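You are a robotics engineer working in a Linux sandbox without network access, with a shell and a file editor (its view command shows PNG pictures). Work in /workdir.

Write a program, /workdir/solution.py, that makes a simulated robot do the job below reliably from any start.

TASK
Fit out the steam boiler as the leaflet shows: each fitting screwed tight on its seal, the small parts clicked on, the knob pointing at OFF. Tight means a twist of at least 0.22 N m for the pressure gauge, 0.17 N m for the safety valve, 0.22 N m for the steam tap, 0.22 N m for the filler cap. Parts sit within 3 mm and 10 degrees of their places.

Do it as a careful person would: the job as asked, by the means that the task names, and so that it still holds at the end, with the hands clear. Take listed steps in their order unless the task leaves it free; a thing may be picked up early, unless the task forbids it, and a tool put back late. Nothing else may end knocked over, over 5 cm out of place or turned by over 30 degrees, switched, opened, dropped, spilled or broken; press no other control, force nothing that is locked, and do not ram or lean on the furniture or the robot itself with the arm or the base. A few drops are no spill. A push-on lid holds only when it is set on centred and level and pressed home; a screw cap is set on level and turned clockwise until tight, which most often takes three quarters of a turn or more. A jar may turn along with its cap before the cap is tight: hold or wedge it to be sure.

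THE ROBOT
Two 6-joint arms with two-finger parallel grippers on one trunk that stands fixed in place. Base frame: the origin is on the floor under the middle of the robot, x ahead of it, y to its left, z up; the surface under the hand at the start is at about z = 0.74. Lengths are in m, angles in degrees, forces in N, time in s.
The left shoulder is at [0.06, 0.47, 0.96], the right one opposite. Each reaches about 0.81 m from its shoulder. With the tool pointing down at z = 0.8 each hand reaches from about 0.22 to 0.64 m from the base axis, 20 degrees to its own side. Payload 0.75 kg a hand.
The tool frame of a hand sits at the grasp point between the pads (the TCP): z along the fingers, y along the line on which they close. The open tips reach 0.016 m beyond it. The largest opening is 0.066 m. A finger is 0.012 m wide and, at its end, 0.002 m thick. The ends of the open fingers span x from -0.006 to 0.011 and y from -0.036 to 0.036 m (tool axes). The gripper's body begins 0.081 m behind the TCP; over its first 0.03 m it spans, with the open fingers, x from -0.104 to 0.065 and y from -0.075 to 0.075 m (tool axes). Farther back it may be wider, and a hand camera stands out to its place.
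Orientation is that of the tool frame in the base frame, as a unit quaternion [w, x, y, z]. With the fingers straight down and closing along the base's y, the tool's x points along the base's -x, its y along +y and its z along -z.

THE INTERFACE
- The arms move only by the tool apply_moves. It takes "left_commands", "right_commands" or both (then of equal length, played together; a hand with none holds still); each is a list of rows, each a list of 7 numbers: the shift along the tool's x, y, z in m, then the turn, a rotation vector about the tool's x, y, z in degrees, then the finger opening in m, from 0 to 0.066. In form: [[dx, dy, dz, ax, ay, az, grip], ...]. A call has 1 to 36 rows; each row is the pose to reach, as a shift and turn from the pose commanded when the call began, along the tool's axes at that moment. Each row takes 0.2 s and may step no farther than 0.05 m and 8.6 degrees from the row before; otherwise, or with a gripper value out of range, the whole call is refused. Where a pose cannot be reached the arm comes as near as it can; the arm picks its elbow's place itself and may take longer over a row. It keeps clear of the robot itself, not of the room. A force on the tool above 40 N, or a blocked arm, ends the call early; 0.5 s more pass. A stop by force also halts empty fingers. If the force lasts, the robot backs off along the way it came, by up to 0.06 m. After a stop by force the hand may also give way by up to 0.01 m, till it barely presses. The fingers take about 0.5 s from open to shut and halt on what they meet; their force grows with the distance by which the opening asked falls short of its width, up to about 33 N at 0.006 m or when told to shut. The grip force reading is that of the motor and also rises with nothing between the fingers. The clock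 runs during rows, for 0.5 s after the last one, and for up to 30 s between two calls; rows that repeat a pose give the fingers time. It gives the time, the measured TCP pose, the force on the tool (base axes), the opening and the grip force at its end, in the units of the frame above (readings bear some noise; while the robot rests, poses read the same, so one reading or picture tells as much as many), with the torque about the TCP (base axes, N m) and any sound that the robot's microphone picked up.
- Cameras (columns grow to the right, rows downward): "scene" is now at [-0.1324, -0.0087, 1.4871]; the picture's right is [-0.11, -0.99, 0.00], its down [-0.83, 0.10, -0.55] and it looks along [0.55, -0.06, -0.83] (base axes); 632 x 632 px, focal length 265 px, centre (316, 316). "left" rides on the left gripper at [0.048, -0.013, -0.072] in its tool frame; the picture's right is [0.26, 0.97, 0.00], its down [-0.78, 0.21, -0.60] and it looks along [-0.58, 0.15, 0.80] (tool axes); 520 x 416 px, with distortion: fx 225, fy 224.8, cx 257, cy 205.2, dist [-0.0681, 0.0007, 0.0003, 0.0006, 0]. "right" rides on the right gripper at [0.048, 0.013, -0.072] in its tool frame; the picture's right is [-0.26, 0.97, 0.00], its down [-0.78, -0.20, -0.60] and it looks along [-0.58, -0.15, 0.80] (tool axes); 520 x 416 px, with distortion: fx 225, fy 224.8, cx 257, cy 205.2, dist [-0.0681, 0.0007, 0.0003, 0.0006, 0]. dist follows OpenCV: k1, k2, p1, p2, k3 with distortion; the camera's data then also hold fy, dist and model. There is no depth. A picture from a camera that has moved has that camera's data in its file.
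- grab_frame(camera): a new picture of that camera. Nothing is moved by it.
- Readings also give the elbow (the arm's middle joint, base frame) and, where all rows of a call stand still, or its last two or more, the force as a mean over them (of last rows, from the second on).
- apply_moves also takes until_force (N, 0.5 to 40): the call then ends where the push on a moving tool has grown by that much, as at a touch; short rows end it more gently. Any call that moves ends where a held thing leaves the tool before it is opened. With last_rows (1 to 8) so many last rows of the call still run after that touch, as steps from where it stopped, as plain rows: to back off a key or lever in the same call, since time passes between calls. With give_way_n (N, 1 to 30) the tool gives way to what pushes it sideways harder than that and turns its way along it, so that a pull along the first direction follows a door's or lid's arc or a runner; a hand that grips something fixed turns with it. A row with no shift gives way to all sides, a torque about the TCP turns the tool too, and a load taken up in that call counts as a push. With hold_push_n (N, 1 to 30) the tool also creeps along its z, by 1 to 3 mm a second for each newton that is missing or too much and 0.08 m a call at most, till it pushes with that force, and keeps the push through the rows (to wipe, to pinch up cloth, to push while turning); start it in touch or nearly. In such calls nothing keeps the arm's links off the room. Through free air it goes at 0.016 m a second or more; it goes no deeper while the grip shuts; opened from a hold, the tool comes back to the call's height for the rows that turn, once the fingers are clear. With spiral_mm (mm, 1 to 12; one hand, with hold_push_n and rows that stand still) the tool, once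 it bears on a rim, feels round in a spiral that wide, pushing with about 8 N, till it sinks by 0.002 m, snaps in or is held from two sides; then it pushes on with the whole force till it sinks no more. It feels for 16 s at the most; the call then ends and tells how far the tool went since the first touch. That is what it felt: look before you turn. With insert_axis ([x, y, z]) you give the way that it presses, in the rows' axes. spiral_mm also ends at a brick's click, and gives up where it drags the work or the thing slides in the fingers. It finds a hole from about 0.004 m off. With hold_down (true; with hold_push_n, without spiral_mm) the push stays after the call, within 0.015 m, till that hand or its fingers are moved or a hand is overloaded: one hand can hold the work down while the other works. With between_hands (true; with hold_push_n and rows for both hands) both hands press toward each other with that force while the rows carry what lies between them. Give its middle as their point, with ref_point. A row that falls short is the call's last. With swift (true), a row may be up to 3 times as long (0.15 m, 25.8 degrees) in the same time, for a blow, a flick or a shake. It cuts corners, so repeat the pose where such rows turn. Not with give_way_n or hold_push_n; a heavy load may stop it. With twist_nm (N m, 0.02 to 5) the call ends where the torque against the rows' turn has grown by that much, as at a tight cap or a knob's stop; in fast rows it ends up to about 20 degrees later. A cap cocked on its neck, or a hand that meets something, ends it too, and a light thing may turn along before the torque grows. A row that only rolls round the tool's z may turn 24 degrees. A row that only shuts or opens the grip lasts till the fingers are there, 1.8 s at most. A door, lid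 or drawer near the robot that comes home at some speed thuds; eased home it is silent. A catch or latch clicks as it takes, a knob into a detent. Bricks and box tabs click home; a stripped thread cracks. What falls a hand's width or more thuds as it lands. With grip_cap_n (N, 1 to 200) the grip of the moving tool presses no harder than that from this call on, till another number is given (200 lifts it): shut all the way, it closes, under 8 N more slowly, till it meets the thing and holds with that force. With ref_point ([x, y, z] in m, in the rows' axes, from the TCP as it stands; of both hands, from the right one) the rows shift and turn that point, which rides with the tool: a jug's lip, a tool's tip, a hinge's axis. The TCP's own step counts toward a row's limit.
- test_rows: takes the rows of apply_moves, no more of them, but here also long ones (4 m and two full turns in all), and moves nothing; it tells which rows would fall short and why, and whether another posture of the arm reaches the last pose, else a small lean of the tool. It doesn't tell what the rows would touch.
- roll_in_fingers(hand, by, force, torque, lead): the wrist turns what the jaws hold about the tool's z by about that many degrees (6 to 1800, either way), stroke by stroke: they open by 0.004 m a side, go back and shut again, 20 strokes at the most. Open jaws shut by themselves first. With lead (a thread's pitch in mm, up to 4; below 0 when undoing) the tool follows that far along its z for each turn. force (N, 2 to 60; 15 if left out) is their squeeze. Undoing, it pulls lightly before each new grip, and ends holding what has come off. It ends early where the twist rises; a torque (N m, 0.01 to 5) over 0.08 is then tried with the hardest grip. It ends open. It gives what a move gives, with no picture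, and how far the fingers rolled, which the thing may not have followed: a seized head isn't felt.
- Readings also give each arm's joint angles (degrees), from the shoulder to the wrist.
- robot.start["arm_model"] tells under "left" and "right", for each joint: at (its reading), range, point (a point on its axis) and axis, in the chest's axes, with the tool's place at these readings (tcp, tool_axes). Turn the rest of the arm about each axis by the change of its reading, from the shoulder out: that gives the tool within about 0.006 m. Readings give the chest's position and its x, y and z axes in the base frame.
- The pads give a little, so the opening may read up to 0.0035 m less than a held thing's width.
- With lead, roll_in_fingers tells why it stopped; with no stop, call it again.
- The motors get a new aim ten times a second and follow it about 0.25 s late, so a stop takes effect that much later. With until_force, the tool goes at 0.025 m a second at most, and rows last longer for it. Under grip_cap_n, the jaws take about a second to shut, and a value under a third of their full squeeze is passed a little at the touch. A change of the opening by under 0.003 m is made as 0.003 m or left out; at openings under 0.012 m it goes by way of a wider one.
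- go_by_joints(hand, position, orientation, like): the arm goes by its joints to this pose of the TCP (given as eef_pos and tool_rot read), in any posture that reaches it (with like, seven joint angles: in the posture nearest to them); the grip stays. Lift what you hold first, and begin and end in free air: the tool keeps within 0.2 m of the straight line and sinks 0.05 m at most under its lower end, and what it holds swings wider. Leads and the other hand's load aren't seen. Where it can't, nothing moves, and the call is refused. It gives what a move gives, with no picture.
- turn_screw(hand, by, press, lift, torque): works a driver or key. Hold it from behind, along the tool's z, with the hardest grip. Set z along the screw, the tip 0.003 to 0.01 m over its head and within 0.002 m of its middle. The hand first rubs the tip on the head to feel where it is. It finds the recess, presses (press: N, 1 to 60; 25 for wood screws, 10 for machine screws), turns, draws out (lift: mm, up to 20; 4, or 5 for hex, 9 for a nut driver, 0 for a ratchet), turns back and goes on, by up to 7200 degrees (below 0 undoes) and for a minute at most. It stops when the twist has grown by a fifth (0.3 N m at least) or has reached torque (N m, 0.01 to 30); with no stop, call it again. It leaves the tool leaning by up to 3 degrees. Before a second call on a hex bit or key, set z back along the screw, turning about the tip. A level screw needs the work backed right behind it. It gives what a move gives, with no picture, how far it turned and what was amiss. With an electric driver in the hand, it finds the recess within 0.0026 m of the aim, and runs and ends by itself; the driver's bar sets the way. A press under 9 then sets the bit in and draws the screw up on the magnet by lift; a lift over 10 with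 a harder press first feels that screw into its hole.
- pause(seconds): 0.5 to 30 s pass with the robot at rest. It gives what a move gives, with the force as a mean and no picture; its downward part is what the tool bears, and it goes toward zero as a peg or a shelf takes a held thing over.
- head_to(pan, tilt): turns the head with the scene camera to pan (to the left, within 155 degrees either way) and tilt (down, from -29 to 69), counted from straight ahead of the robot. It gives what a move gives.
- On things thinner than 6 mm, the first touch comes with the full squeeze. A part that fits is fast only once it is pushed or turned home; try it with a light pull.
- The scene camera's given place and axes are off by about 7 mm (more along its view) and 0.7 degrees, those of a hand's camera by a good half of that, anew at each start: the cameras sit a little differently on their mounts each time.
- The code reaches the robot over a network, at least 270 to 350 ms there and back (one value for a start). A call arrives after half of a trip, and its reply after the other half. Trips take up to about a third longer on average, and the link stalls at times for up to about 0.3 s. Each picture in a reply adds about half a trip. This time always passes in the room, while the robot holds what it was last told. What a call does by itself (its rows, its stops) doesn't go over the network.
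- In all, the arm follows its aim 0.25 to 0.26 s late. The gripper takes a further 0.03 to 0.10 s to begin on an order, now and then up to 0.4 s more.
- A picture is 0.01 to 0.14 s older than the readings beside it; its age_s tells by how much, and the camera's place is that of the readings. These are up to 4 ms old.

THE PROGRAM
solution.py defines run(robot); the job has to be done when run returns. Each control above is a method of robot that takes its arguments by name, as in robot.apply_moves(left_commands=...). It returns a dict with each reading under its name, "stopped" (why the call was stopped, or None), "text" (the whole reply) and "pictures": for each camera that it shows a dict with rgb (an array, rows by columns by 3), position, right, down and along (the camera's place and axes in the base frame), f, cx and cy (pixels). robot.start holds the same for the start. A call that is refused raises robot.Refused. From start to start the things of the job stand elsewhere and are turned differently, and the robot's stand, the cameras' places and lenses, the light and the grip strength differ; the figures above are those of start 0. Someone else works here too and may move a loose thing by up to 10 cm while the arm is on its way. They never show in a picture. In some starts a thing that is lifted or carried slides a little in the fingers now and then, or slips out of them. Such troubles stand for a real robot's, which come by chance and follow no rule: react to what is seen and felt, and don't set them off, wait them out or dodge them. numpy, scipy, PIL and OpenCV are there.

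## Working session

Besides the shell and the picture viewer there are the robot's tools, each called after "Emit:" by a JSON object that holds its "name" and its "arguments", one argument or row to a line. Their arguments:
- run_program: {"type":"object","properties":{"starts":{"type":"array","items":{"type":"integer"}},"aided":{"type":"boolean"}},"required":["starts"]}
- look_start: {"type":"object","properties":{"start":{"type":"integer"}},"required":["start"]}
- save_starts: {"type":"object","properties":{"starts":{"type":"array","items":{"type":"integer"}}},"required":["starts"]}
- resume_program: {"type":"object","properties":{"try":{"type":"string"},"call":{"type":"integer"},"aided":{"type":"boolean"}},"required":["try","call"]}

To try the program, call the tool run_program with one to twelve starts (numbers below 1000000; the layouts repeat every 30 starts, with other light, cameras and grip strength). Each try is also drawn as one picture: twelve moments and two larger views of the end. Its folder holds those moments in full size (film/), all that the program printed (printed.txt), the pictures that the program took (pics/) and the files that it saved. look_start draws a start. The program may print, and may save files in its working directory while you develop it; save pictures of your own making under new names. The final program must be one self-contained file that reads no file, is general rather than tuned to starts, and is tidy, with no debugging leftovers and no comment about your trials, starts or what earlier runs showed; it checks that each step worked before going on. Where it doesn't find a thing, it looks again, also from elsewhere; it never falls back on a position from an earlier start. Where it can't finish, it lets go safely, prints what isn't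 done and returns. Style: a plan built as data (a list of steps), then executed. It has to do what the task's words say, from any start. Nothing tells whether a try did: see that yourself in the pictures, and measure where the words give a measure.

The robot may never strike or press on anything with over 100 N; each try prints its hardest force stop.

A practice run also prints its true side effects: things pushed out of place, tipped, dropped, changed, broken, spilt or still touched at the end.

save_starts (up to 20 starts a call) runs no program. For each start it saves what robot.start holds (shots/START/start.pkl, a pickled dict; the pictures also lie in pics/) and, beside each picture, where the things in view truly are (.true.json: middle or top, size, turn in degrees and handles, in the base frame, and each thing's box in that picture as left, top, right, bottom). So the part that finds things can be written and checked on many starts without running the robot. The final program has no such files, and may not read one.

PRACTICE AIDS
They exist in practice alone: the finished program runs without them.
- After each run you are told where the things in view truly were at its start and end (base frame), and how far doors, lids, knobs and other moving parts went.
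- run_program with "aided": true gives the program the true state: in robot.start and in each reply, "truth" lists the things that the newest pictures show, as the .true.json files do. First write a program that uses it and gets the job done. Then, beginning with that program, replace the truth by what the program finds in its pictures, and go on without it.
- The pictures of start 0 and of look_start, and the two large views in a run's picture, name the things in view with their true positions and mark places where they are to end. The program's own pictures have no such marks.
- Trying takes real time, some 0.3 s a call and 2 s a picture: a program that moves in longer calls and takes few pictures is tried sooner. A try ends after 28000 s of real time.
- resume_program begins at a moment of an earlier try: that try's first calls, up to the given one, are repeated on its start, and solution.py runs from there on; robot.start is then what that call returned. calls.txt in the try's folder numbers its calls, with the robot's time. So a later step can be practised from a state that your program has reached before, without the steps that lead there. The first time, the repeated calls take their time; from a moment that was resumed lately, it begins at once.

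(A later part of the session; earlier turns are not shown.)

```bash
cd /workdir && cat src/k_mates.py
```

```text
# ---------------------------------------------------------------------------- fitting things on the boiler

THREAD_TURN = 1080
MOST_TWIST = 0.3
TRIES = 7


class Fitter(Handler):
    """The ways in which a part goes on: each takes up the work wherever it stands."""

    def is_on(self, thing, step):
        T = inverse(self.boiler @ on_boiler(step.site, 0)) @ thing.T
        highest = max((step.entry + step.rest) / 2, step.rest + 4) * MM
        return not thing.jammed and norm(T[:2, 3]) < 3 * MM and T[2, 3] < highest \
            and angle_between(T[:3, 2], UP) < (30 if thing.name in PEG_SEATS else 22)

    def check_seated(self, thing, step, T, within):
        if abs(T[2, 3] - step.seat * MM) > within or not self.is_on(thing, step):
            raise Trouble(f'the {thing.name} is not down on its seat')

    def fetch(self, thing, step):
        """Gets a part into a hand; returns that arm and the pose, in the boiler's frame, that it is to rest in."""
        thing.jammed, thing.turned = False, 0
        goal = self.boiler @ on_boiler(step.site, step.rest)
        arm, rest = self.bring(thing, self.by_spin(thing, goal, step.spins, self.bulks([thing])))
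        thing.tried.append(arm.grasp.index)
        return arm, inverse(self.boiler) @ rest

    def lay_ready(self, thing, step):
        """Moves a part into the open if no hand could take it once the parts before it are on the boiler."""
        before = {self.things[other.part]: self.boiler @ on_boiler(other.site, other.seat)
                  for other in FITTING[:[other.part for other in FITTING].index(step.part)]}
        bulks = self.bulks([thing, *before]) + [bulk.moved(T) for other, T in before.items() for bulk in other.bulks]
        if self.taking_costs(thing, thing.T, bulks).min() > TAKEABLE - 0.4:
            self.move_aside(thing)

    def insert(self, thing, step):
        """Brings a part and slides it on till it rests, feeling round where it does not go on at once; returns
        the arm and the tool pose at which the part would be home."""
        (arm, rest), depth = self.fetch(thing, step), (step.entry - step.rest) * MM
        for _ in range(3):
            target, end = self.line_up(arm, step.site, rest, step.entry * MM), arm.in_hand[:3, 3]
            left = arm.sink(target, end, patience=2)
            if left > depth / 2:
                target = arm.rub(target, end)
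                left = arm.sink(target, end, patience=2)
            if left < depth / 2:
                return arm, pose(UP * (step.seat - step.rest) * MM - arm.error(target, end)[:3] * [1, 1, 0]) @ target
            arm.relax()
            self.rise(arm, 0.025)
        raise Trouble(f'the {thing.name} does not go on')

    def press(self, thing, step, width, across=0 * UP, **forces):
        """Presses a part home with the fingertips that far apart (mm); returns the arm and the height left."""
        hold, seat = Hold(thing.height / MM, width, 0, leans=(0, 60)), self.boiler @ on_boiler(step.site, step.seat)
        bulks = [bulk for bulk in self.bulks([thing]) if norm(bulk.T[:2, 3] - seat[:2, 3]) > 0.002]
        grasp = self.best_grasp(hold, seat, bulks, across)
        arm, clear = grasp.arm, (step.rest - step.seat + 4) * MM
        self.hover(arm, above(seat @ grasp.tool, clear - 0.015), hold.width)
        for height, within in ((0.01, 3 * MM), (0, 0.8 * MM)):
            target = self.boiler_seen(self.look(arm), step.site) @ inverse(self.boiler) @ seat @ grasp.tool
            arm.home_in(above(target, clear + height), grasp.point, within)
        left = arm.push(target, grasp.point, **forces)
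        self.rise(arm)
        self.set_grip(arm, WIDE)
        thing.T = unspun(above(seat, max(left, 0)), thing.T)
        return arm, left

    def slip_over(self, thing, step):
        """Slips a ring over the tip of its stud, and lets go only when it is seen to be in line."""
        arm, rest = self.fetch(thing, step)
        target = self.line_up(arm, step.site, rest, step.entry * MM)
        for _ in range(4):
            arm.sink(above(target, -MM), arm.in_hand[:3, 3], patience=2)
            target = self.sight(arm, step.site, rest)
            error = arm.error(target, arm.in_hand[:3, 3])
            if norm(error[:2]) < 1.1 * MM and norm(error[3:5]) < 15:
                self.let_go(arm)
                return self.inspect(arm, thing, step.site)
            arm.home_in(above(target, -error[2]), arm.in_hand[:3, 3], 0.3 * MM)
        raise Trouble(f'the {thing.name} does not come into line')

    def lay_seal(self, thing, step):
        """Lays a seal on its stud and presses it down, on its high and its low side if it is tilted."""
        if not self.is_on(thing, step):
            self.slip_over(thing, step)
        for again in range(4):
            if not self.is_on(thing, step):
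                raise Trouble(f'the {thing.name} is not on its stud')
            hinge, radius = np.cross(UP, thing.T[:3, 2]), thing.shape.corners[:, 0].max() / MM
            tilted = again > 0 or norm(hinge) * radius > 5
            arm, left = self.press(thing, step, 2 * radius - 8.2, unit(hinge) * tilted, hardest=24, enough=18)
            T = self.inspect(arm, thing, step.site)
            if left < 2 * MM:
                return self.check_seated(thing, step, T, 3.5 * MM)
        thing.jammed = True
        raise Trouble(f'the {thing.name} does not go down')

    def drop_in(self, thing, step):
        arm, _ = self.insert(thing, step)
        self.let_go(arm)
        self.check_seated(thing, step, self.inspect(arm, thing, step.site), 3 * MM)

    def click_on(self, thing, step):
        """Pushes a part on while it is held, and if that brings no click, harder from above."""
        arm = self.arms['left']
        clicks, seat = arm.clicks, self.boiler @ on_boiler(step.site, step.seat)
        try:
            if not thing.clicked and not self.is_on(thing, step):
                arm, target = self.insert(thing, step)
                if arm.clicks == clicks:
                    arm.push(target, arm.in_hand[:3, 3], hardest=18)
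                self.let_go(arm)
            for _ in range(3):
                if thing.clicked or arm.clicks > clicks:
                    thing.T = unspun(seat, thing.T)
                    return
                arm, left = self.press(thing, step, 0, hardest=33)
                if left < -3 * MM:
                    raise Trouble(f'the {thing.name} is not on its site')
        finally:
            thing.clicked |= arm.clicks > clicks
        thing.jammed = not thing.clicked
        raise Trouble(f'the {thing.name} does not click')

    def best_stroke(self, thing):
        """The grasp from which the longest easy turn can be made, and that turn."""
        hold = thing.holds[0]
        costs = np.where(hold.fits, self.grasp_costs([hold], thing.T, self.bulks([thing])), np.inf)
        worst, options = costs, []
        for steps in range(1, 21):
            worst = np.maximum(worst, np.roll(costs, steps, -1))
            options.append((worst.min() + 8 / steps, steps, worst.argmin()))
        cost, steps, index = min(options)
        if np.isinf(cost):
            raise Trouble(f'there is no room to turn the {thing.name}')
        return self.grasp_at([hold], np.unravel_index(index, costs.shape)), 15 * steps

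    def surround(self, grasp, T, site):
        """Brings open fingers down round a part at pose T; returns how its arm's camera would correct T."""
        arm = grasp.arm
        self.hover(arm, T @ grasp.tool, grasp.hold.opening(0.005))
        for height, across in ((0.012, 3 * MM), (0, 1.2 * MM)):
            seen = self.boiler_seen(self.look(arm), site) @ inverse(self.boiler)
            arm.home_in(above(seen @ T @ grasp.tool, height), grasp.point, across)
        return seen

    def swing(self, grasp, T, start, end, lead=0.0, **options):
        """Turns the hand clockwise round the axis of pose T; returns the angle that it got to."""
        arm, angles = grasp.arm, np.linspace(start, end, int(abs(end - start) / 2) + 2)
        path = arm.joints_for(T @ shift(z=-lead * (angles - start) / 360) @ rot('z', -angles) @ grasp.tool)
        return end if arm.follow(path[1:], **options) else angles[np.abs(path - arm.q).sum(1).argmin()]

    def tighten(self, thing, step):
        """Turns a part stroke by stroke, till two strokes end with the twist asked for, over what idle ones read.
        The grip is such that it slips before the thread can come to harm."""
        def place():
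            height = step.seat + (step.rest - step.seat) * max(0, 1 - thing.turned / THREAD_TURN)
            return unspun(self.boiler @ on_boiler(step.site, height), start)

        start, hold, lead = thing.T, thing.holds[0], (step.rest - step.seat) * MM * 360 / THREAD_TURN
        thing.T = place()
        grasp, stroke = self.best_stroke(thing)
        arm, seen, firm = grasp.arm, self.surround(grasp, place(), step.site), 0
        angle = self.swing(grasp, seen @ place(), 0, stroke, pace=0.6) if thing.turned > THREAD_TURN / 2 else 0
        idle = [arm.twist(thing.T)] * (angle == stroke)
        for extra in range(-THREAD_TURN // stroke - 3, 8):
            begin = max(0, stroke - 60) if firm or extra > 0 else 0
            if arm.in_step and angle != begin:
                self.swing(grasp, seen @ place(), angle, begin, pace=0.9)
            T = place() @ rot('z', -begin)
            if not arm.in_step or norm(arm.error(seen @ T @ grasp.tool, grasp.point)[:3]) > 4 * MM:
                self.rise(arm)
                seen = self.surround(grasp, T, step.site)
            self.shut(arm, thing, hold, (1 + 0.1 * max(extra, 0)) / hold.width)
            angle = self.swing(grasp, seen @ place(), begin, stroke, lead, pace=0.6, twist_nm=MOST_TWIST)
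            thing.turned, thing.T = thing.turned + angle - begin, thing.T @ rot('z', begin - angle)
            if arm.in_step and thing.turned < 0.85 * THREAD_TURN:
                idle.append(arm.twist(thing.T))
            elif thing.turned > 0.9 * THREAD_TURN or extra > 0:
                firm += 'torque' in arm.stop or arm.in_step and arm.twist(thing.T) - np.median(idle or [0.3]) > step.twist
            if not arm.in_step:
                arm.relax()
            self.set_grip(arm, hold.opening(0.004))
            if firm == 2:
                thing.T = place()
                self.rise(arm)
                return self.set_grip(arm, WIDE)
        thing.turned, thing.jammed = 0, thing.misses > 1
        raise Trouble(f'the {thing.name} does not come tight')

    def screw_on(self, thing, step):
        if not self.is_on(thing, step):
            self.let_go(self.insert(thing, step)[0])
        self.tighten(thing, step)

    def click_and_point(self, thing, step):
        """Clicks a knob on, and turns it till its mark points along the boiler's x."""
        self.click_on(thing, step)
        for _ in range(6):
            grasp, stroke = self.best_stroke(thing)
            arm, T = grasp.arm, thing.T @ rot('z', -stroke / 2)
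            self.hover(arm, T @ grasp.tool, WIDE)
            off = heading(self.inspect(arm, thing, step.site)[:3, 0])
            if abs(off) < 4:
                return
            T = unspun(self.boiler @ on_boiler(step.site, step.seat), T)
            seen = self.surround(grasp, T, step.site)
            self.shut(arm, thing, grasp.hold, thing.squeeze)
            angle = self.swing(grasp, seen @ T, 0, np.clip(off, -stroke / 2, stroke / 2), pace=0.2, twist_nm=MOST_TWIST)
            thing.T = thing.T @ rot('z', -angle)
            arm.relax()
            self.set_grip(arm, grasp.hold.opening(0.004))
            self.rise(arm)
        raise Trouble(f'the {thing.name} does not point at OFF')

    def carry_out(self, step):
        """Does a step; after a trouble it clears the hands, finds the part again and goes on from there."""
        thing = self.things[step.part]
        heights = np.linspace(step.seat, step.entry, int((step.entry - step.seat) / 5) + 2)
        thing.haunts = [self.boiler @ on_boiler(step.site, height) for height in heights]
        if thing.name in PEG_SEATS:
            inner = norm(thing.shape.corners[:, :2], axis=1).min()
            for tilt in rot('y', np.array([20, 55])):  # hanging from the tip
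                hang = shift(inner * (1 - tilt[0, 0]) - 0.75 * MM, 0, -0.85 * inner * tilt[0, 2]) @ tilt
                thing.haunts += list(self.boiler @ on_boiler(step.site, step.entry) @ rot('z', AZIMUTHS[::3]) @ hang)
        for thing.misses in range(TRIES):
            try:
                if thing.misses or thing.T is None:
                    places = [self.boiler[:3, 3] if thing.T is None else thing.centre] + self.clear_hands()
                    if not thing.clicked and thing.turned < 180:
                        self.find(thing, places)
                step.action(self, thing, step)
                thing.fitted = step.action is not Fitter.lay_ready
                return True
            except Trouble as trouble:
                print(f'{step.part}, try {thing.misses + 1}: {trouble}')
                if isinstance(trouble, Hopeless):
                    break
        return False

    def withdraw(self):
        """Sets down what is held and takes both hands clear."""
        for _ in range(3):
            try:
                self.clear_hands()
                for side, arm in self.arms.items():
                    self.travel(arm, self.rest_posture(side), None)
                return
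            except Trouble as trouble:
                print(f'withdrawing: {trouble}')
```

```bash
cd /workdir && cat src/b_arm.py src/l_plan.py src/m_run.py
```

```text
# ---------------------------------------------------------------------------- the arms
# Joints: waist, shoulder, elbow, forearm roll, wrist pitch, wrist roll.

SIDES = ('left', 'right')
SIGN = {'left': 1, 'right': -1}
SHOULDER = {side: np.array([0.06, 0.47 * SIGN[side], 0.96]) for side in SIDES}
UPPER_ARM, CRANK, FOREARM, HAND = np.hypot(0.3, 0.06), np.degrees(np.arctan2(0.06, 0.3)), 0.3, 0.2
LOWEST = np.array([-110, -70, 27, -160, 15, -168.0])
HIGHEST = np.array([110, 68, 165, 160, 119, 168.0])
STIFFNESS = np.array([120, 200, 400, 58, 200, 20.0])  # N m per radian
STRAIN = 18  # N upward, a reading that the joints' friction does not account for
WIDE = 0.066
TIP = np.array([0.0043, 0.0, 0.016])
RUB_LINES = np.array([0, 0, 0.7, 1.3, 1.9, 2.5, 3, 1.5, 0, -0.7, -1.3, -1.9, -2.5, -3, -3]) * MM


class Trouble(Exception):
    """A step went otherwise than planned."""


class Hopeless(Trouble):
    """A trouble that another try would not mend."""


def forward(side, q):
    """The tool pose at joint angles q."""
    q = np.moveaxis(np.asarray(q, float), -1, 0)
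    return (shift(*SHOULDER[side]) @ rot('z', q[0]) @ rot('y', q[1]) @ shift(0.06, 0, 0.3) @ rot('y', q[2])
            @ shift(z=FOREARM) @ rot('z', q[3]) @ rot('y', q[4]) @ rot('z', q[5]) @ shift(z=HAND))


def solve(side, T):
    """The joint angles for tool pose T, with the elbow up and the wrist bent down."""
    wrist = T[..., :3, 3] - HAND * T[..., :3, 2] - SHOULDER[side]
    cosine = ((wrist ** 2).sum(-1) - UPPER_ARM ** 2 - FOREARM ** 2) / (2 * UPPER_ARM * FOREARM)
    bend = np.arccos(np.clip(cosine, -1, 1))
    pitch = np.arctan2(norm(wrist[..., :2], axis=-1), wrist[..., 2]) \
        - np.arctan2(FOREARM * np.sin(bend), UPPER_ARM + FOREARM * np.cos(bend))
    waist, shoulder, elbow = heading(wrist), np.degrees(pitch) - CRANK, np.degrees(bend) + CRANK
    M = rot('y', -shoulder - elbow) @ rot('z', -waist) @ T
    return np.stack([waist, shoulder, elbow, heading(M[..., :2, 2]), angle_between(M[..., :3, 2], UP),
                     heading(M[..., 2, :2] * [-1, 1])], -1)


def slack(q):
    """Degrees left to the nearest working limit of a joint; negative beyond one."""
    return np.minimum(q - LOWEST, HIGHEST - q).min(-1)


def jacobian(side, q, point):
    """How a point on the tool shifts, and the tool turns, for a degree of each joint."""
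    T = forward(side, np.vstack([q, q + 0.01 * np.eye(6)])) @ pose(point)
    return np.stack([gap(moved, T[0]) * 100 for moved in T[1:]], 1)


def nominal_mount(side):
    s = SIGN[side]
    axes = np.array([[0.2572 * s, 0.9663, 0], [-0.7755, 0.2064 * s, -0.5966], [-0.5765, 0.1534 * s, 0.8026]])
    return pose([0.048, -0.013 * s, -0.072], Rotation.from_matrix(axes.T).as_matrix())


def servo_model(q):
    """How far each joint sags from its aim, and how far friction makes it trail."""
    _, shoulder, elbow, roll, pitch, _ = np.moveaxis(np.radians(q), -1, 0)
    sine, cosine = np.sin(shoulder + elbow), np.cos(shoulder + elbow)
    upper, fore, one = 0.06 * np.cos(shoulder) + 0.3 * np.sin(shoulder), 0.3 * sine, np.ones(np.shape(roll))
    hand = HAND * (sine * np.cos(pitch) + cosine * np.sin(pitch) * np.cos(roll))
    sag = [0 * one, 0.03 + 3.83 * upper + 2.31 * fore + 1.71 * hand, -0.35 + 2.43 * fore + 0.19 * hand,
           -2.7 * HAND * sine * np.sin(pitch) * np.sin(roll), 1.2 * hand, 0 * one]
    friction = [0.12 * one, 0.5 + 1.46 * upper + 1.36 * fore + 0.51 * hand, 0.05 + 1.68 * fore - 1.92 * hand,
                0.2 * one, 0.3 * one, 0.25 * one]
    return np.stack(sag, -1), np.stack(friction, -1)


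class Arm:
    """One arm: what it was told, what it reads, and where it truly is."""

    def __init__(self, robot, side, pair):
        self.robot, self.side, self.pair = robot, side, pair
        self.offset = np.zeros(6)
        self.mount, self.stand = nominal_mount(side), np.eye(4)
        self.aim, self.in_step = None, False
        self.lean = np.zeros(6)
        self.grip = self.spread = WIDE
        self.held = self.grasp = self.in_hand = None
        self.clicks = 0
        self.take_reading(robot.start)

    def take_reading(self, reply):
        w, x, y, z = reply[self.side + '_tool_rot']
        read = pose(reply[self.side + '_eef_pos'], Rotation.from_quat([x, y, z, w]).as_matrix())
        self.read = solve(self.side, read)
        self.width = reply[self.side + '_gripper_width']
        self.force, self.torque = (np.array(reply[self.side + name]) for name in ('_contact_force', '_ft_torque'))
        self.stop, self.reply = reply['stopped'] or '', reply
        self.in_step &= not self.stop  # a stop of either arm resets what both were told
        self.clicks += bool(re.search('heard.*(snap|click)', reply['text']))

    def call(self, control, **arguments):
        try:
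            reply = getattr(self.robot, control)(**arguments)
        except self.robot.Refused as refusal:
            raise Trouble(f'the {self.side} arm refused a move: {refusal}') from refusal
        for arm in self.pair.values():
            arm.take_reading(reply)

    @property
    def cradling(self):
        return self.held is not None and self.grasp.hold.loose

    @property
    def q(self):
        return self.read + self.offset

    @property
    def tool(self):
        return self.tool_at(self.q)

    def tool_at(self, q):
        return self.stand @ forward(self.side, q)

    def joints_for(self, T):
        return solve(self.side, inverse(self.stand) @ T)

    def jump(self, q):
        """Goes by the joints through free air, which also makes the commanded pose known."""
        aim = q - self.offset - servo_model(q)[0]
        T = forward(self.side, aim)
        x, y, z, w = Rotation.from_matrix(T[:3, :3]).as_quat()
        like = np.insert(aim * [-SIGN[self.side], 1, 1, -SIGN[self.side], 1, -SIGN[self.side]], 2, 0)
        self.call('go_by_joints', hand=self.side, position=T[:3, 3].tolist(), orientation=[w, x, y, z],
                  like=like.tolist())
        self.aim, self.in_step, self.lean = aim, True, np.zeros(6)

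    def command(self, aims, pace=1.0, wait=0, **options):
        """Plays a path of commanded joint angles; pace is the share of the top speed."""
        aims = np.vstack([self.aim, aims])
        T = forward(self.side, aims)
        swing = Rotation.from_matrix(np.swapaxes(T[:-1, :3, :3], 1, 2) @ T[1:, :3, :3]).magnitude()
        lengths = np.maximum.reduce([norm(np.diff(T[:, :3, 3], axis=0), axis=1) / 0.042, np.degrees(swing) / 7.6,
                                     np.abs(np.diff(aims, axis=0)).max(1) / 10]) / pace
        clock = np.r_[0, np.cumsum(lengths + 1e-9)]
        ticks = np.linspace(0, clock[-1], int(clock[-1]) + 2)[1:]
        aims = np.stack([np.interp(ticks, clock, joint) for joint in aims.T], 1)
        aims = np.vstack([aims, np.tile(aims[-1], (wait, 1))])
        while len(aims):
            steps = inverse(forward(self.side, self.aim)) @ forward(self.side, aims[:36])
            turns = turn_of(steps[:, :3, :3])
            count = 1 + int(np.cumprod(norm(np.diff(turns, axis=0), axis=1) < 8.5).sum())
            rows = np.c_[steps[:, :3, 3], turns, np.full(len(steps), self.grip)][:count]
            lead = self.aim - self.read
            self.call('apply_moves', **{self.side + '_commands': rows.tolist()}, **options)
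            if self.cradling and 'left the tool' in self.stop:  # a cradled ring rattles between the pads
                row = re.search(r'row (\d+)', self.stop)
                aims, lean = aims[min(int(row[1]) if row else count, len(aims) - 1):], self.lean
                self.jump(self.q)
                self.lean = lean
            elif self.stop or 'out of reach' in self.reply['text']:
                self.aim = self.read + (-servo_model(self.q)[0] if self.stop else np.clip(lead, -2, 2))
                self.in_step = False
                return False
            else:
                self.aim, aims = aims[count - 1], aims[count:]
        return True

    def insist(self, went):
        if not went:
            raise Trouble(f'the {self.side} arm was stopped: {self.stop or "out of reach"}')

    def follow(self, path, **options):
        """Leads the joints along a path of true angles, allowing for their sag and friction."""
        path = np.vstack([self.q, path])
        leans = [self.lean]
        for step in np.diff(path, axis=0):
            leans.append(np.clip(leans[-1] + step / 0.2, -1, 1))
        path, leans = np.insert(path, 1, path[0], 0), np.insert(leans, 1, leans[1], 0)
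        sag, friction = servo_model(path)
        aims = path - self.offset - sag + 0.85 * friction * leans
        aims += (self.aim - aims[0]) * np.exp(-norm(path - path[0], axis=1, keepdims=True) / 40)
        self.lean = leans[-1]
        return self.command(aims[1:], **options)

    def slide(self, T, **options):
        """Moves the tool along a straight line."""
        path = self.joints_for(between(self.tool, T)[1:])
        if slack(path).min() < -5:
            raise Trouble('the arm cannot reach that far')
        return self.follow(path, **options)

    def bear(self, T, point, force):
        """Aims at T, and beyond it by as much as makes a point on the tool push straight down with this force."""
        q = self.joints_for(T)
        sag, friction = servo_model(q)
        torques = np.degrees(jacobian(self.side, self.q, point)[:3]).T @ (-UP * force)
        lead = np.degrees(torques / STIFFNESS) + 0.85 * friction * np.eye(6)[1]
        return self.command([q - self.offset - sag + lead], pace=0.15)

    def relax(self):
        """Makes the arm carry just its own weight where it is."""
        self.lean = np.zeros(6)
        self.command([self.read - servo_model(self.q)[0]], pace=0.3)

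    def step_to(self, aim, way=1):
        """Takes a small step; a shoulder that is to go that way is first led to where it stops sticking."""
        if way * (aim[1] - self.aim[1]) > 0:
            sag, friction = servo_model(self.q)
            aim[1] += way * max(0, way * (self.read - sag - self.aim)[1] + 0.85 * friction[1])
            self.lean[1] = way
        self.insist(self.command([aim], wait=1))

    def step_down(self, error, drop, point):
        """Sinks by a step, and takes out most of what a point on the tool is off sideways and in its attitude."""
        aim = self.tool_at(self.aim)
        step = error * [0.6, 0.6, 0, 0.4, 0.4, 0.4] - drop * np.eye(6)[2]
        self.step_to(self.joints_for(nudge(aim, step, apply(aim, point))))

    def inch(self, error, drop, point):
        """A finer step: down or up by the shoulder alone, and sideways by the wrist, which has the least play."""
        rates, step = jacobian(self.side, self.q, point)[:3], np.zeros(6)
        across = error[:2] * 0.9 / max(1, norm(error[:2]) / (2 * MM))
        way = np.sign(drop)
        step[1] = way * max(0, way * np.linalg.solve(rates[:, [1, 3, 4]], np.r_[across, -drop])[0])
        step[3:5] = np.linalg.solve(rates[:2, 3:5], across - rates[:2, 1] * step[1])
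        self.step_to(self.aim + np.clip(step, -3, 3), way)

    def twist(self, T):
        """The torque on the hand about the axis of pose T, with the joints' friction in it."""
        return (self.torque + np.cross(self.tool[:3, 3] - T[:3, 3], self.force)) @ T[:3, 2]

    def error(self, T, point):
        return gap(T @ pose(point), self.tool @ pose(point))

    def home_in(self, T, point, across):
        """Comes down on T till a point on the tool is no farther off sideways than that, or a few steps at that
        height have not got it there."""
        heights = []
        while len(heights) < 18 and np.sum(np.less(heights, 3 * MM)) < 10 and self.force[2] < STRAIN:
            error = self.error(T, point)
            heights.append(-error[2])
            if heights[-1] < MM and norm(error[:2]) < across:
                return
            if heights[-1] > 3 * MM and len(heights) > 4 and heights[-5] - heights[-1] < 1.2 * MM:
                break
            drop = np.clip(0.65 * heights[-1], 0, (6 if heights[-1] > 0.012 else 3.5) * MM) * (heights[-1] > 0.6 * MM)
            (self.step_down if heights[-1] > 4 * MM else self.inch)(error, drop, point)
        if self.error(T, point)[2] < -4 * MM:
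            raise Trouble(f'something is in the way of the {self.side} hand')

    def sink(self, T, point, patience=3):
        """Sinks toward T till it is there or bears lightly on something; returns the height left."""
        heights = [-self.error(T, point)[2]]
        while heights[-1] > 0.5 * MM and self.force[2] < STRAIN \
                and (len(heights) <= patience or heights[-1 - patience] - heights[-1] > 1.5 * MM):
            self.inch(self.error(T, point), 2.5 * MM, point)
            heights.append(-self.error(T, point)[2])
        return heights[-1]

    def ease_up(self, height, point):
        """Lifts a point on the tool straight up, step by step."""
        T = above(self.tool, height)
        for _ in range(10):
            if self.error(T, point)[2] > 0:
                self.inch(self.error(T, point), -3 * MM, point)

    def rub(self, T, point):
        """Rubs a point on the tool to and fro over T, line by line, till it drops; returns T moved to that place.
        The shoulder stays as it is, and so does its light push."""
        along = unit(self.tool[:3, 1] * [1, 1, 0])
        axes, weights = np.array([np.cross(along, UP), along]), np.array([5000] * 3 + [1] * 3)
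        moves = (np.linalg.pinv(weights[:, None] * jacobian(self.side, self.q, point) * [1, 0, 1, 1, 1, 1]) * weights)[:, :3]
        first = error = self.error(T, point)
        aim, lag, play = self.aim + moves @ (first[:3] * [1, 1, 0]), 0.0, np.array([2.5, -2.5]) * MM
        for i, line in enumerate(RUB_LINES):
            wanted = np.array([line, (-1) ** i * 3 * MM])
            self.insist(self.command([aim + moves @ axes.T @ (wanted + [lag, play[i % 2]])], pace=0.06))
            error = self.error(T, point)
            if error[2] - first[2] > 1.6 * MM:
                break
            short = wanted + axes @ error[:3]
            lag, play[i % 2] = np.clip([lag + 0.6 * short[0], play[i % 2] + short[1]], -0.009, 0.009)
        self.insist(self.command([aim - moves @ (error[:3] * [1, 1, 0])], pace=0.1))
        return pose(-error[:3] * [1, 1, 0]) @ T

    def push(self, T, point, hardest, enough=99):
        """Pushes down ever harder, till there is a click or it bears at T with enough force; returns the height
        left."""
        force, clicks, counter = 3, self.clicks, np.zeros(3)
        left = self.sink(T, point)
        while force <= hardest and self.clicks == clicks:
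            went = self.bear(pose(counter) @ above(T, left - 0.002), point, force)
            error = self.error(T, point)[:3]
            before, left, counter = left, -error[2], np.clip(counter + error * [0.7, 0.7, 0], -0.005, 0.005)
            if not went or left < -2.5 * MM or left < 0.7 * MM and before - left < 0.3 * MM and force >= enough:
                break
            force += 3 * (before - left < 2.5 * MM)
        self.relax()
        return left


# ---------------------------------------------------------------------------- the job

# Heights are in mm over the boiler's top, for a part's lower end: where it enters its site, where it comes to
# rest by its own weight, and where it sits when it is home. The twist, in N m, makes a fitting tight; the spins
# are the steps of AZIMUTHS by which a part may be turned on its site.
Step = namedtuple('Step', 'action part site entry rest seat twist spins', defaults=[0, range(len(AZIMUTHS))])
FITTING = [
    Step(Fitter.lay_seal, 'black seal', 'WATER', 30.8, 30.0, 4.6),
    Step(Fitter.lay_seal, 'green seal', 'STEAM', 22.8, 22.0, 4.6),
    Step(Fitter.lay_seal, 'red seal', 'SAFETY', 22.8, 21.5, 4.6),
    Step(Fitter.lay_seal, 'blue seal', 'GAUGE', 22.8, 21.5, 4.6),
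    Step(Fitter.drop_in, 'strainer', 'WATER', 30.8, 8.8, 8.8),
    Step(Fitter.screw_on, 'filler cap', 'WATER', 30.8, 14.6, 8.6, twist=0.22),
    Step(Fitter.screw_on, 'safety valve', 'SAFETY', 22.8, 13.1, 8.6, twist=0.17),
    Step(Fitter.screw_on, 'steam tap', 'STEAM', 22.8, 13.1, 8.6, twist=0.22),
    Step(Fitter.screw_on, 'pressure gauge', 'GAUGE', 22.8, 13.1, 8.6, twist=0.22),
    Step(Fitter.click_on, 'red handwheel', 'STEAM', 66.1, 56.5, 55.0),
    Step(Fitter.click_on, 'green lens', 'green post', 8.6, 2.5, 0.0),
    Step(Fitter.click_on, 'red lens', 'red post', 8.6, 2.5, 0.0),
    Step(Fitter.click_on, 'blue stopper', 'OUTLET', 20.0, 5.0, 2.9),
    Step(Fitter.click_and_point, 'heat knob', 'knob pin', 11.8, 2.5, 0.0, spins=[0]),
]
PLAN = [step._replace(action=Fitter.lay_ready) for step in FITTING[6:] + FITTING[4:6]] + FITTING


def run(robot):
    fitter = Fitter(robot)
    try:
        fitter.survey()
        for step in PLAN:
            if not fitter.carry_out(step) and step in FITTING:
                break
    except Trouble as trouble:
        print(f'surveying: {trouble}')
    if fitter.leaflet is not None:
        fitter.withdraw()
    missing = [step.part for step in FITTING if not fitter.things[step.part].fitted]
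    print('Not fitted: ' + ', '.join(missing) if missing else 'The boiler is fitted out.')
```

```bash
cd /workdir && for s in 37 60 61 64 65 69 70 71 74 76 78 79; do echo "=== $s"; cut -c1-170 runs/073_start$s/trace.txt; done | head -230
```

```text
=== 37
ck survey 52
missing []
 take green seal c52 left hold 0 lean 0 [0.502, 0.492, 0.764] y-54.0 t0
  held c74 w27.9 g0 [0.68, 0.82, 0.97, 1.0] [-0.1 -0.1 -0.6 -0.3 -1.1 -5.3]
  set c87 [279.  12. 742.] t0 [0.282, 0.011, 0.742] y-40.0 t0
-- width 27.1
 take green seal c87 right hold 0 lean 7 [0.282, 0.011, 0.742] y-40.0 t0
  held c112 w26.0 g0 [0.84, 0.91, 0.87, 0.71] [-0.3 -0.4  2.5  1.2  6.3  4.5]
  set c123 [276.   9. 741.] t0 [0.278, 0.01, 0.742] y-33.0 t0
-- width 24.1
 take green seal c123 right hold 0 lean 7 [0.278, 0.01, 0.742] y-33.0 t0
  held c140 w24.2 g1 [0.8, 0.84, 0.89, 0.84] [-0.7 -0.3  2.8  1.9  7.8  6.5]
  set c152 [275.   7. 741.] t0 [0.277, 0.008, 0.742] y-26.0 t0
-- width 27.1
-- width 24.1
== green seal t302 c152
 take green seal c152 left hold 0 lean 0 [0.277, 0.008, 0.742] y-26.0 t0
  held c165 w6.2 g20 [0.89] [-0.4  0.7 -0.3  0.3  1.   2.3]
  set c176 [389. 336. 742.] t0 [0.391, 0.335, 0.742] y-127.0 t0
 take green seal c176 left hold 0 lean 30 [0.391, 0.335, 0.742] y-127.0 t0
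  held c188 w5.9 g20 [0.87] [ 0.6 -0.2 -0.9  2.   1.1  2.1]
   sight c202 [-0.5  0.5  2.1  0.3  0.1] [0.9] [0.494, 0.006, 0.866] y-82.0 t1
  sink c208 n2 [ 0.4 -0.4  1.6 -0.  -0.3] w5.9 F6 [0.495, 0.005, 0.865] y-82.0 t1 
   sight c209 [ 0.7 -0.8  0.6  0.1 -0.5] [0.89] [0.495, 0.005, 0.865] y-82.0 t1
  seat c212 [0.3 0.2 4. ] tilt 0.9 head 97 [0.495, 0.006, 0.847] y-83.0 t0
  push c251 n19 left 1.2 click 0 l lean 31 [-0.8  0. ] [0.495, 0.006, 0.847] y-82.0 t0
  seat c254 [0.4 0.2 3.5] tilt 0.6 head 100 [0.495, 0.006, 0.847] y-82.0 t0
ck green_seal 254
END t475 cpu 48 c261 
=== 60
ck survey 50
missing []
 take green seal c50 left hold 0 lean 0 [0.52, 0.344, 0.764] y-118.0 t0
   unseen c67 w27.8 [-0.06, -0.08, -0.1, -0.1] [0.518, 0.344, 0.764] y-125.0 t0
TROUBLE the green seal has stayed where it was
 take green seal c78 left hold 0 lean 0 [0.518, 0.344, 0.764] y-125.0 t0
  held c100 w27.0 g1 [0.81, 0.88, 1.02, 1.07] [ 0.7  0.1  5.7 -0.2 -0.6 -0.1]
  set c110 [267.   0. 741.] t0 [0.27, -0.001, 0.742] y-156.0 t0
-- width 27.1
 take green seal c110 right hold 0 lean 0 [0.27, -0.001, 0.742] y-156.0 t0
   unseen c127 w26.6 [0.01, -0.01, -0.04, -0.06] [0.272, 0.001, 0.742] y-158.0 t0
TROUBLE the green seal has stayed where it was
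-- width 24.1
 take green seal c138 right hold 0 lean 0 [0.272, 0.001, 0.742] y-158.0 t0
  held c157 w23.7 g1 [0.68, 0.78, 0.83, 0.87] [-1.  -0.3  4.6  0.7  8.3  4.6]
  set c168 [268.   1. 741.] t0 [0.271, 0.003, 0.742] y-161.0 t0
-- width 27.1
-- width 24.1
== green seal t342 c168
 take green seal c168 right hold 0 lean 8 [0.271, 0.003, 0.742] y-161.0 t0
  held c179 w6.7 g27 [0.93] [-0.6  0.2 -0.7 -0.  -1.2 -3.1]
   sight c188 [-0.5 -0.6  5.6 -0.9  0.8] [0.94] [0.494, -0.096, 0.871] y114.0 t0
  sink c195 n4 [ 0.7  0.5  0.6 -0.8  0.9] w6.7 F12 [0.496, -0.095, 0.865] y114.0 t0 
   sight c196 [ 1.1  0.7 -0.7 -0.1  0.5] [0.89] [0.496, -0.095, 0.865] y114.0 t0
  sink c206 n0 [-0.6 -0.1 -0.  -0.2  1.1] w6.7 F15 [0.494, -0.095, 0.865] y114.0 t1 
   sight c207 [-0.7 -0.1 -0.6 -1.   1.4] [0.88] [0.494, -0.095, 0.865] y114.0 t1
  seat c210 [-0.3  0.4 18.1] tilt 22.2 head -95 [0.494, -0.094, 0.86] y109.0 t24
  push c237 n15 left -3.9 click 0 r lean 15 [4. 1.] [0.489, -0.086, 0.859] y44.0 t90
green seal, try 1: the green seal is not seen on its site
  shove green seal c249 t456 [489. -87. 856.] tilt 61 [0.489, -0.086, 0.859] y44.0 t90 1.3 right tips way 105 h118
  sink c259 n7 [-1.  -0.1 -2.3 -0.8  0.5] w0.0 F5 [0.489, -0.086, 0.859] y44.0 t90 
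!! 260 stopped in row 15 (right hand): the force on the tool passed its limit at 40 N (the readin
green seal, try 2: the right arm was stopped: stopped in row 15 (right hand): the force on the tool passed its limit at 40 N (the readings are from after the stop); the c
  shove green seal c271 t514 [488. -87. 855.] tilt 69 [0.489, -0.086, 0.859] y44.0 t90 1.4 right tips way 150 h117
  sink c281 n6 [ 0.9 -0.5 -0.9 -0.6  0.1] w0.0 F12 [0.489, -0.086, 0.859] y44.0 t90 
!! 282 stopped in row 27 (right hand): the force on the tool passed its limit at 40 N (the readin
green seal, try 3: the right arm was stopped: stopped in row 27 (right hand): the force on the tool passed its limit at 40 N (the readings are from after the stop); the c
FAILED green seal
END t578 cpu 91 c292 green seal FAILED
=== 61
ck survey 51
missing []
 take green seal c51 left hold 0 lean 7 [0.582, 0.448, 0.764] y-89.0 t0
   unseen c72 w26.3 [-0.08, -0.08, -0.09, -0.13] [0.582, 0.448, 0.764] y-86.0 t0
TROUBLE the green seal has stayed where it was
 take green seal c82 left hold 0 lean 7 [0.582, 0.448, 0.764] y-86.0 t0
  held c102 w27.4 g0 [0.89, 0.92, 0.85, 0.8] [ 0.9  0.8  1.1 -4.4  2.6 -6.4]
  set c113 [326.   0. 741.] t0 [0.32, 0.005, 0.742] y-154.0 t0
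-- width 27.1
 take green seal c113 right hold 0 lean 8 [0.32, 0.005, 0.742] y-154.0 t0
  held c134 w25.9 g0 [0.81, 0.9, 0.88, 0.84] [-1.7 -0.4  4.   0.8  6.2  0.9]
  set c146 [325.  -1. 742.] t0 [0.319, 0.006, 0.742] y-152.0 t0
-- width 24.1
 take green seal c146 right hold 0 lean 7 [0.319, 0.006, 0.742] y-152.0 t0
  held c164 w22.6 g1 [0.6, 0.64, 0.66, 0.69] [-1.9 -0.2  2.8  1.3 10.   6. ]
  set c176 [324.  -5. 742.] t0 [0.318, 0.002, 0.742] y-142.0 t0
-- width 27.1
 take green seal c176 right hold 0 lean 23 [0.318, 0.002, 0.742] y-142.0 t0
   unseen c193 w26.6 [-0.1, -0.12, -0.12, -0.12] [0.32, 0.003, 0.742] y-138.0 t0
TROUBLE the green seal has stayed where it was
-- width 24.1
 take green seal c204 right hold 0 lean 22 [0.32, 0.003, 0.742] y-138.0 t0
   unseen c230 w24.1 [-0.09, -0.1, -0.11, -0.11] [0.322, 0.005, 0.742] y-135.0 t0
TROUBLE the green seal has stayed where it was
== green seal t426 c240
 take green seal c240 right hold 0 lean 30 [0.322, 0.005, 0.742] y-135.0 t0
  held c255 w5.9 g20 [0.83] [ 0.2 -0.4 -0.1 -1.8 -0.5 -3.3]
   sight c267 [-0.7 -0.2  5.7 -0.4  0.3] [0.81] [0.543, -0.046, 0.871] y-93.0 t1
   sight c290 [-1.4 -0.3  6.  -0.9  0.4] [0.8] [0.542, -0.046, 0.871] y-91.0 t1
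  sink c297 n5 [ 1.   0.8  0.5 -0.8  0.1] w5.9 F17 [0.545, -0.045, 0.865] y-91.0 t1 
   sight c298 [ 0.8  0.5 -0.3 -0.6  1.2] [0.78] [0.545, -0.045, 0.865] y-91.0 t1
  seat c301 [ 0.2  0.3 19.6] tilt 1.6 head 44 [0.545, -0.045, 0.863] y-91.0 t1
  push c326 n14 left 7.8 click 0 r lean 31 [0.2 0.2] [0.545, -0.045, 0.854] y-90.0 t17
  seat c329 [-0.   0.1  9.5] tilt 0.7 head 45 [0.545, -0.045, 0.854] y-90.0 t17
  push c357 n16 left 4.2 click 0 r lean 39 [ 0.2 -0.2] [0.544, -0.045, 0.85] y-90.0 t11
  seat c360 [-0.4 -0.   5.4] tilt 0.6 head 45 [0.544, -0.045, 0.85] y-90.0 t11
  push c389 n16 left -0.7 click 0 r lean 31 [-1.  -1.1] [0.545, -0.045, 0.847] y-92.0 t0
  seat c392 [0.1 0.5 3.6] tilt 1.3 head 49 [0.545, -0.045, 0.847] y-92.0 t0
ck green_seal 392
END t638 cpu 59 c398 
=== 64
ck survey 49
missing []
 take green seal c49 left hold 0 lean 7 [0.571, 0.413, 0.764] y-58.0 t0
   unseen c74 w26.7 [-0.05, -0.04, -0.04, -0.06] [0.571, 0.413, 0.764] y-60.0 t0
TROUBLE the green seal has stayed where it was
TROUBLE no hand can get at the green seal
 take green seal c95 left hold 0 lean 7 [0.571, 0.413, 0.764] y-60.0 t0
  held c115 w25.6 g0 [0.65, 0.79, 0.76, 0.61] [-0.2  0.2  7.6  0.6  8.6 -1.8]
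  set c125 [337.  26. 742.] t0 [0.34, 0.025, 0.742] y-78.0 t0
-- width 27.1
 take green seal c125 right hold 0 lean 8 [0.34, 0.025, 0.742] y-78.0 t0
   unseen c144 w26.7 [-0.01, -0.06, -0.06, -0.07] [0.342, 0.025, 0.742] y-83.0 t0
TROUBLE the green seal has stayed where it was
-- width 24.1
 take green seal c157 right hold 0 lean 8 [0.342, 0.025, 0.742] y-83.0 t0
   unseen c177 w23.5 [0.03, -0.04, -0.05, -0.06] [0.343, 0.027, 0.742] y-81.0 t0
TROUBLE the green seal has stayed where it was
-- width 27.1
 take green seal c189 right hold 0 lean 22 [0.343, 0.027, 0.742] y-81.0 t0
   unseen c208 w26.8 [-0.11, -0.12, -0.13, -0.13] [0.345, 0.027, 0.742] y-69.0 t0
TROUBLE the green seal has stayed where it was
-- width 24.1
 take green seal c219 right hold 0 lean 22 [0.345, 0.027, 0.742] y-69.0 t0
   unseen c237 w23.9 [-0.09, -0.1, -0.12, -0.13] [0.346, 0.029, 0.742] y-71.0 t0
TROUBLE the green seal has stayed where it was
== green seal t488 c248
 take green seal c248 right hold 0 lean 30 [0.346, 0.029, 0.742] y-71.0 t0
  held c259 w3.8 g21 [0.94] [ 4.5 -0.2 -0.6  1.  -0.2  1.5]
   sight c271 [-1.1 -0.9  4.7 -0.5  0.7] [0.92] [0.544, -0.046, 0.869] y-66.0 t1
  sink c278 n3 [-0.6  0.3 -3.7 -0.6  0.7] w3.8 F18 [0.544, -0.044, 0.86] y-65.0 t1 
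   sight c279 [-0.4  0.4 -3.8 -1.  -0.1] [0.86] [0.544, -0.044, 0.86] y-65.0 t1
  seat c282 [ 0.1 -0.2  9.7] tilt 13.2 head 27 [0.545, -0.045, 0.853] y-82.0 t15
!! 309 stopped in row 2 (right hand): the force on the tool passed its limit at 40 N (the reading
  push c310 n18 left 1.7 click 0 r lean 31 [-0.2 -0.7] [0.545, -0.046, 0.847] y-83.0 t0
  seat c313 [-0.3 -1.1  4.7] tilt 0.3 head 28 [0.545, -0.046, 0.847] y-83.0 t0
ck green_seal 313
END t596 cpu 62 c320 
=== 65
ck survey 56
missing []
 take green seal c56 left hold 0 lean 7 [0.562, 0.394, 0.764] y-101.0 t0
   unseen c78 w26.4 [-0.03, -0.08, -0.08, -0.07] [0.56, 0.396, 0.764] y-109.0 t0
TROUBLE the green seal has stayed where it was
 take green seal c88 left hold 0 lean 7 [0.56, 0.396, 0.764] y-109.0 t0
   unseen c111 w27.7 [-0.06, -0.02, -0.03, -0.04] [0.561, 0.397, 0.767] y-115.0 t14
TROUBLE the green seal has stayed where it was
 take green seal c121 left hold 0 lean 7 [0.561, 0.397, 0.767] y-115.0 t14
   unseen c148 w25.7 [-0.07, -0.07, -0.09, -0.07] [0.56, 0.399, 0.764] y-122.0 t0
TROUBLE the green seal has stayed where it was
 take green seal c158 left hold 0 lean 7 [0.56, 0.399, 0.764] y-122.0 t0
  held c173 w27.9 g0 [0.8, 0.91, 1.04, 1.05] [ 4.7  0.1  0.3 -0.2 -0.3  0.7]
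  set c183 [291.   1. 742.] t0 [0.293, 0.0, 0.742] y-142.0 t0
-- width 27.1
 take green seal c183 right hold 0 lean 8 [0.293, 0.0, 0.742] y-142.0 t0
   unseen c202 w27.0 [-0.02, -0.04, -0.03, -0.04] [0.293, 0.0, 0.742] y-135.0 t0
TROUBLE the green seal has stayed where it was
-- width 24.1
 take green seal c215 right hold 0 lean 7 [0.293, 0.0, 0.742] y-135.0 t0
TROUBLE the green seal is not where it was
-- width 27.1
 take green seal c228 right hold 0 lean 23 [0.306, 0.063, 0.742] y-135.0 t0
   unseen c248 w27.0 [-0.03, -0.06, -0.06, -0.07] [0.31, 0.066, 0.742] y-120.0 t0
TROUBLE the green seal has stayed where it was
== green seal t496 c259
 take green seal c259 right hold 0 lean 22 [0.31, 0.066, 0.742] y-120.0 t0
!! 270 stopped in row 1 (right hand): the force on the tool passed its limit at 40 N (the reading
  held c272 w3.9 g18 [0.76] [ 1.3 -0.1 -0.6  1.3  0.2  2.7]
   sight c286 [-0.9 -0.3  5.3 -0.3  0.5] [0.9] [0.494, -0.045, 0.87] y-111.0 t0
  sink c296 n2 [ 0.5 -0.5  0.1 -0.8  0.1] w3.9 F8 [0.495, -0.046, 0.864] y-111.0 t0 
   sight c297 [ 0.8 -0.4 -1.  -0.6 -0.3] [0.91] [0.495, -0.046, 0.864] y-111.0 t0
  seat c300 [0.5 0.5 4.5] tilt 1.9 head 18 [0.495, -0.045, 0.847] y-112.0 t0
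  push c327 n14 left -0.4 click 0 r lean 23 [-0.  -0.2] [0.496, -0.044, 0.847] y-112.0 t0
  seat c330 [0.5 0.6 4.7] tilt 2.1 head 21 [0.496, -0.044, 0.847] y-112.0 t0
ck green_seal 330
END t609 cpu 61 c336 
=== 69
ck survey 47
missing []
 take green seal c47 left hold 0 lean 7 [0.618, 0.42, 0.764] y-107.0 t0
  held c65 w28.2 g0 [0.73, 0.85, 0.91, 0.91] [ 0.2 -0.2 -0.6  2.4 -4.3 -1.6]
  set c74 [338.   0. 742.] t0 [0.338, -0.001, 0.742] y-142.0 t0
-- width 27.1
 take green seal c74 right hold 0 lean 7 [0.338, -0.001, 0.742] y-142.0 t0
   unseen c95 w27.5 [0.0, -0.02, -0.02, -0.02] [0.339, 0.0, 0.742] y-139.0 t0
TROUBLE the green seal has stayed where it was
-- width 24.1
 take green seal c107 right hold 0 lean 7 [0.339, 0.0, 0.742] y-139.0 t0
  held c124 w23.5 g1 [0.68, 0.73, 0.73, 0.7] [-0.8  0.   0.9  0.4 11.1  0.3]
  set c134 [338.   1. 741.] t0 [0.337, 0.0, 0.742] y-130.0 t0
-- width 27.1
 take green seal c134 right hold 0 lean 22 [0.337, 0.0, 0.742] y-130.0 t0
   unseen c158 w27.9 [-0.12, -0.13, -0.13, -0.14] [0.336, 0.002, 0.742] y-130.0 t0
TROUBLE the green seal has stayed where it was
-- width 24.1
 take green seal c169 right hold 0 lean 23 [0.336, 0.002, 0.742] y-130.0 t0
  held c185 w22.4 g1 [0.62, 0.64, 0.64, 0.63] [ 0.9 -0.1  0.  -0.3 10.1 -1. ]
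  set c196 [338.   4. 741.] t0 [0.337, 0.004, 0.742] y-110.0 t0
== green seal t409 c196
 take green seal c196 right hold 0 lean 30 [0.337, 0.004, 0.742] y-110.0 t0
  held c206 w5.1 g19 [0.85] [ 1.6 -0.4 -0.1  1.9 -0.2  2. ]
   sight c220 [-0.6 -1.   2.7 -0.4  0. ] [0.96] [0.544, -0.046, 0.867] y-78.0 t1
  sink c230 n1 [-0.4  0.4 -1.1 -0.   0.2] w4.8 F22 [0.544, -0.045, 0.863] y-78.0 t1 
   sight c231 [-0.3  0.7 -1.5  0.3  0.4] [0.92] [0.544, -0.045, 0.863] y-78.0 t1
  seat c234 [-0.4  0.3  4. ] tilt 0.5 head 29 [0.544, -0.045, 0.847] y-77.0 t0
!! 267 stopped in row 2 (right hand): the force on the tool passed its limit at 40 N (the reading
  push c268 n19 left 1.5 click 0 r lean 31 [-0.8 -0.8] [0.545, -0.045, 0.847] y-77.0 t0
  seat c271 [-0.5  0.1  4.3] tilt 0.4 head 29 [0.544, -0.045, 0.847] y-77.0 t0
ck green_seal 271
END t531 cpu 55 c278 
=== 70
ck survey 52
missing []
 take black seal c52 left hold 0 lean 7 [0.568, 0.389, 0.764] y-61.0 t0
   unseen c69 w49.4 [0.32, 0.36, 0.34, 0.34] [0.569, 0.388, 0.804] y-61.0 t0
TROUBLE the black seal is not where it was
  set c80 [291.  -1. 742.] t0 [0.568, 0.388, 0.764] y-60.0 t0
 take black seal c95 left hold 0 lean 7 [0.568, 0.388, 0.764] y-60.0 t0
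   unseen c122 w48.4 [-0.09, -0.07, -0.07, -0.07] [0.565, 0.388, 0.764] y-61.0 t0
```

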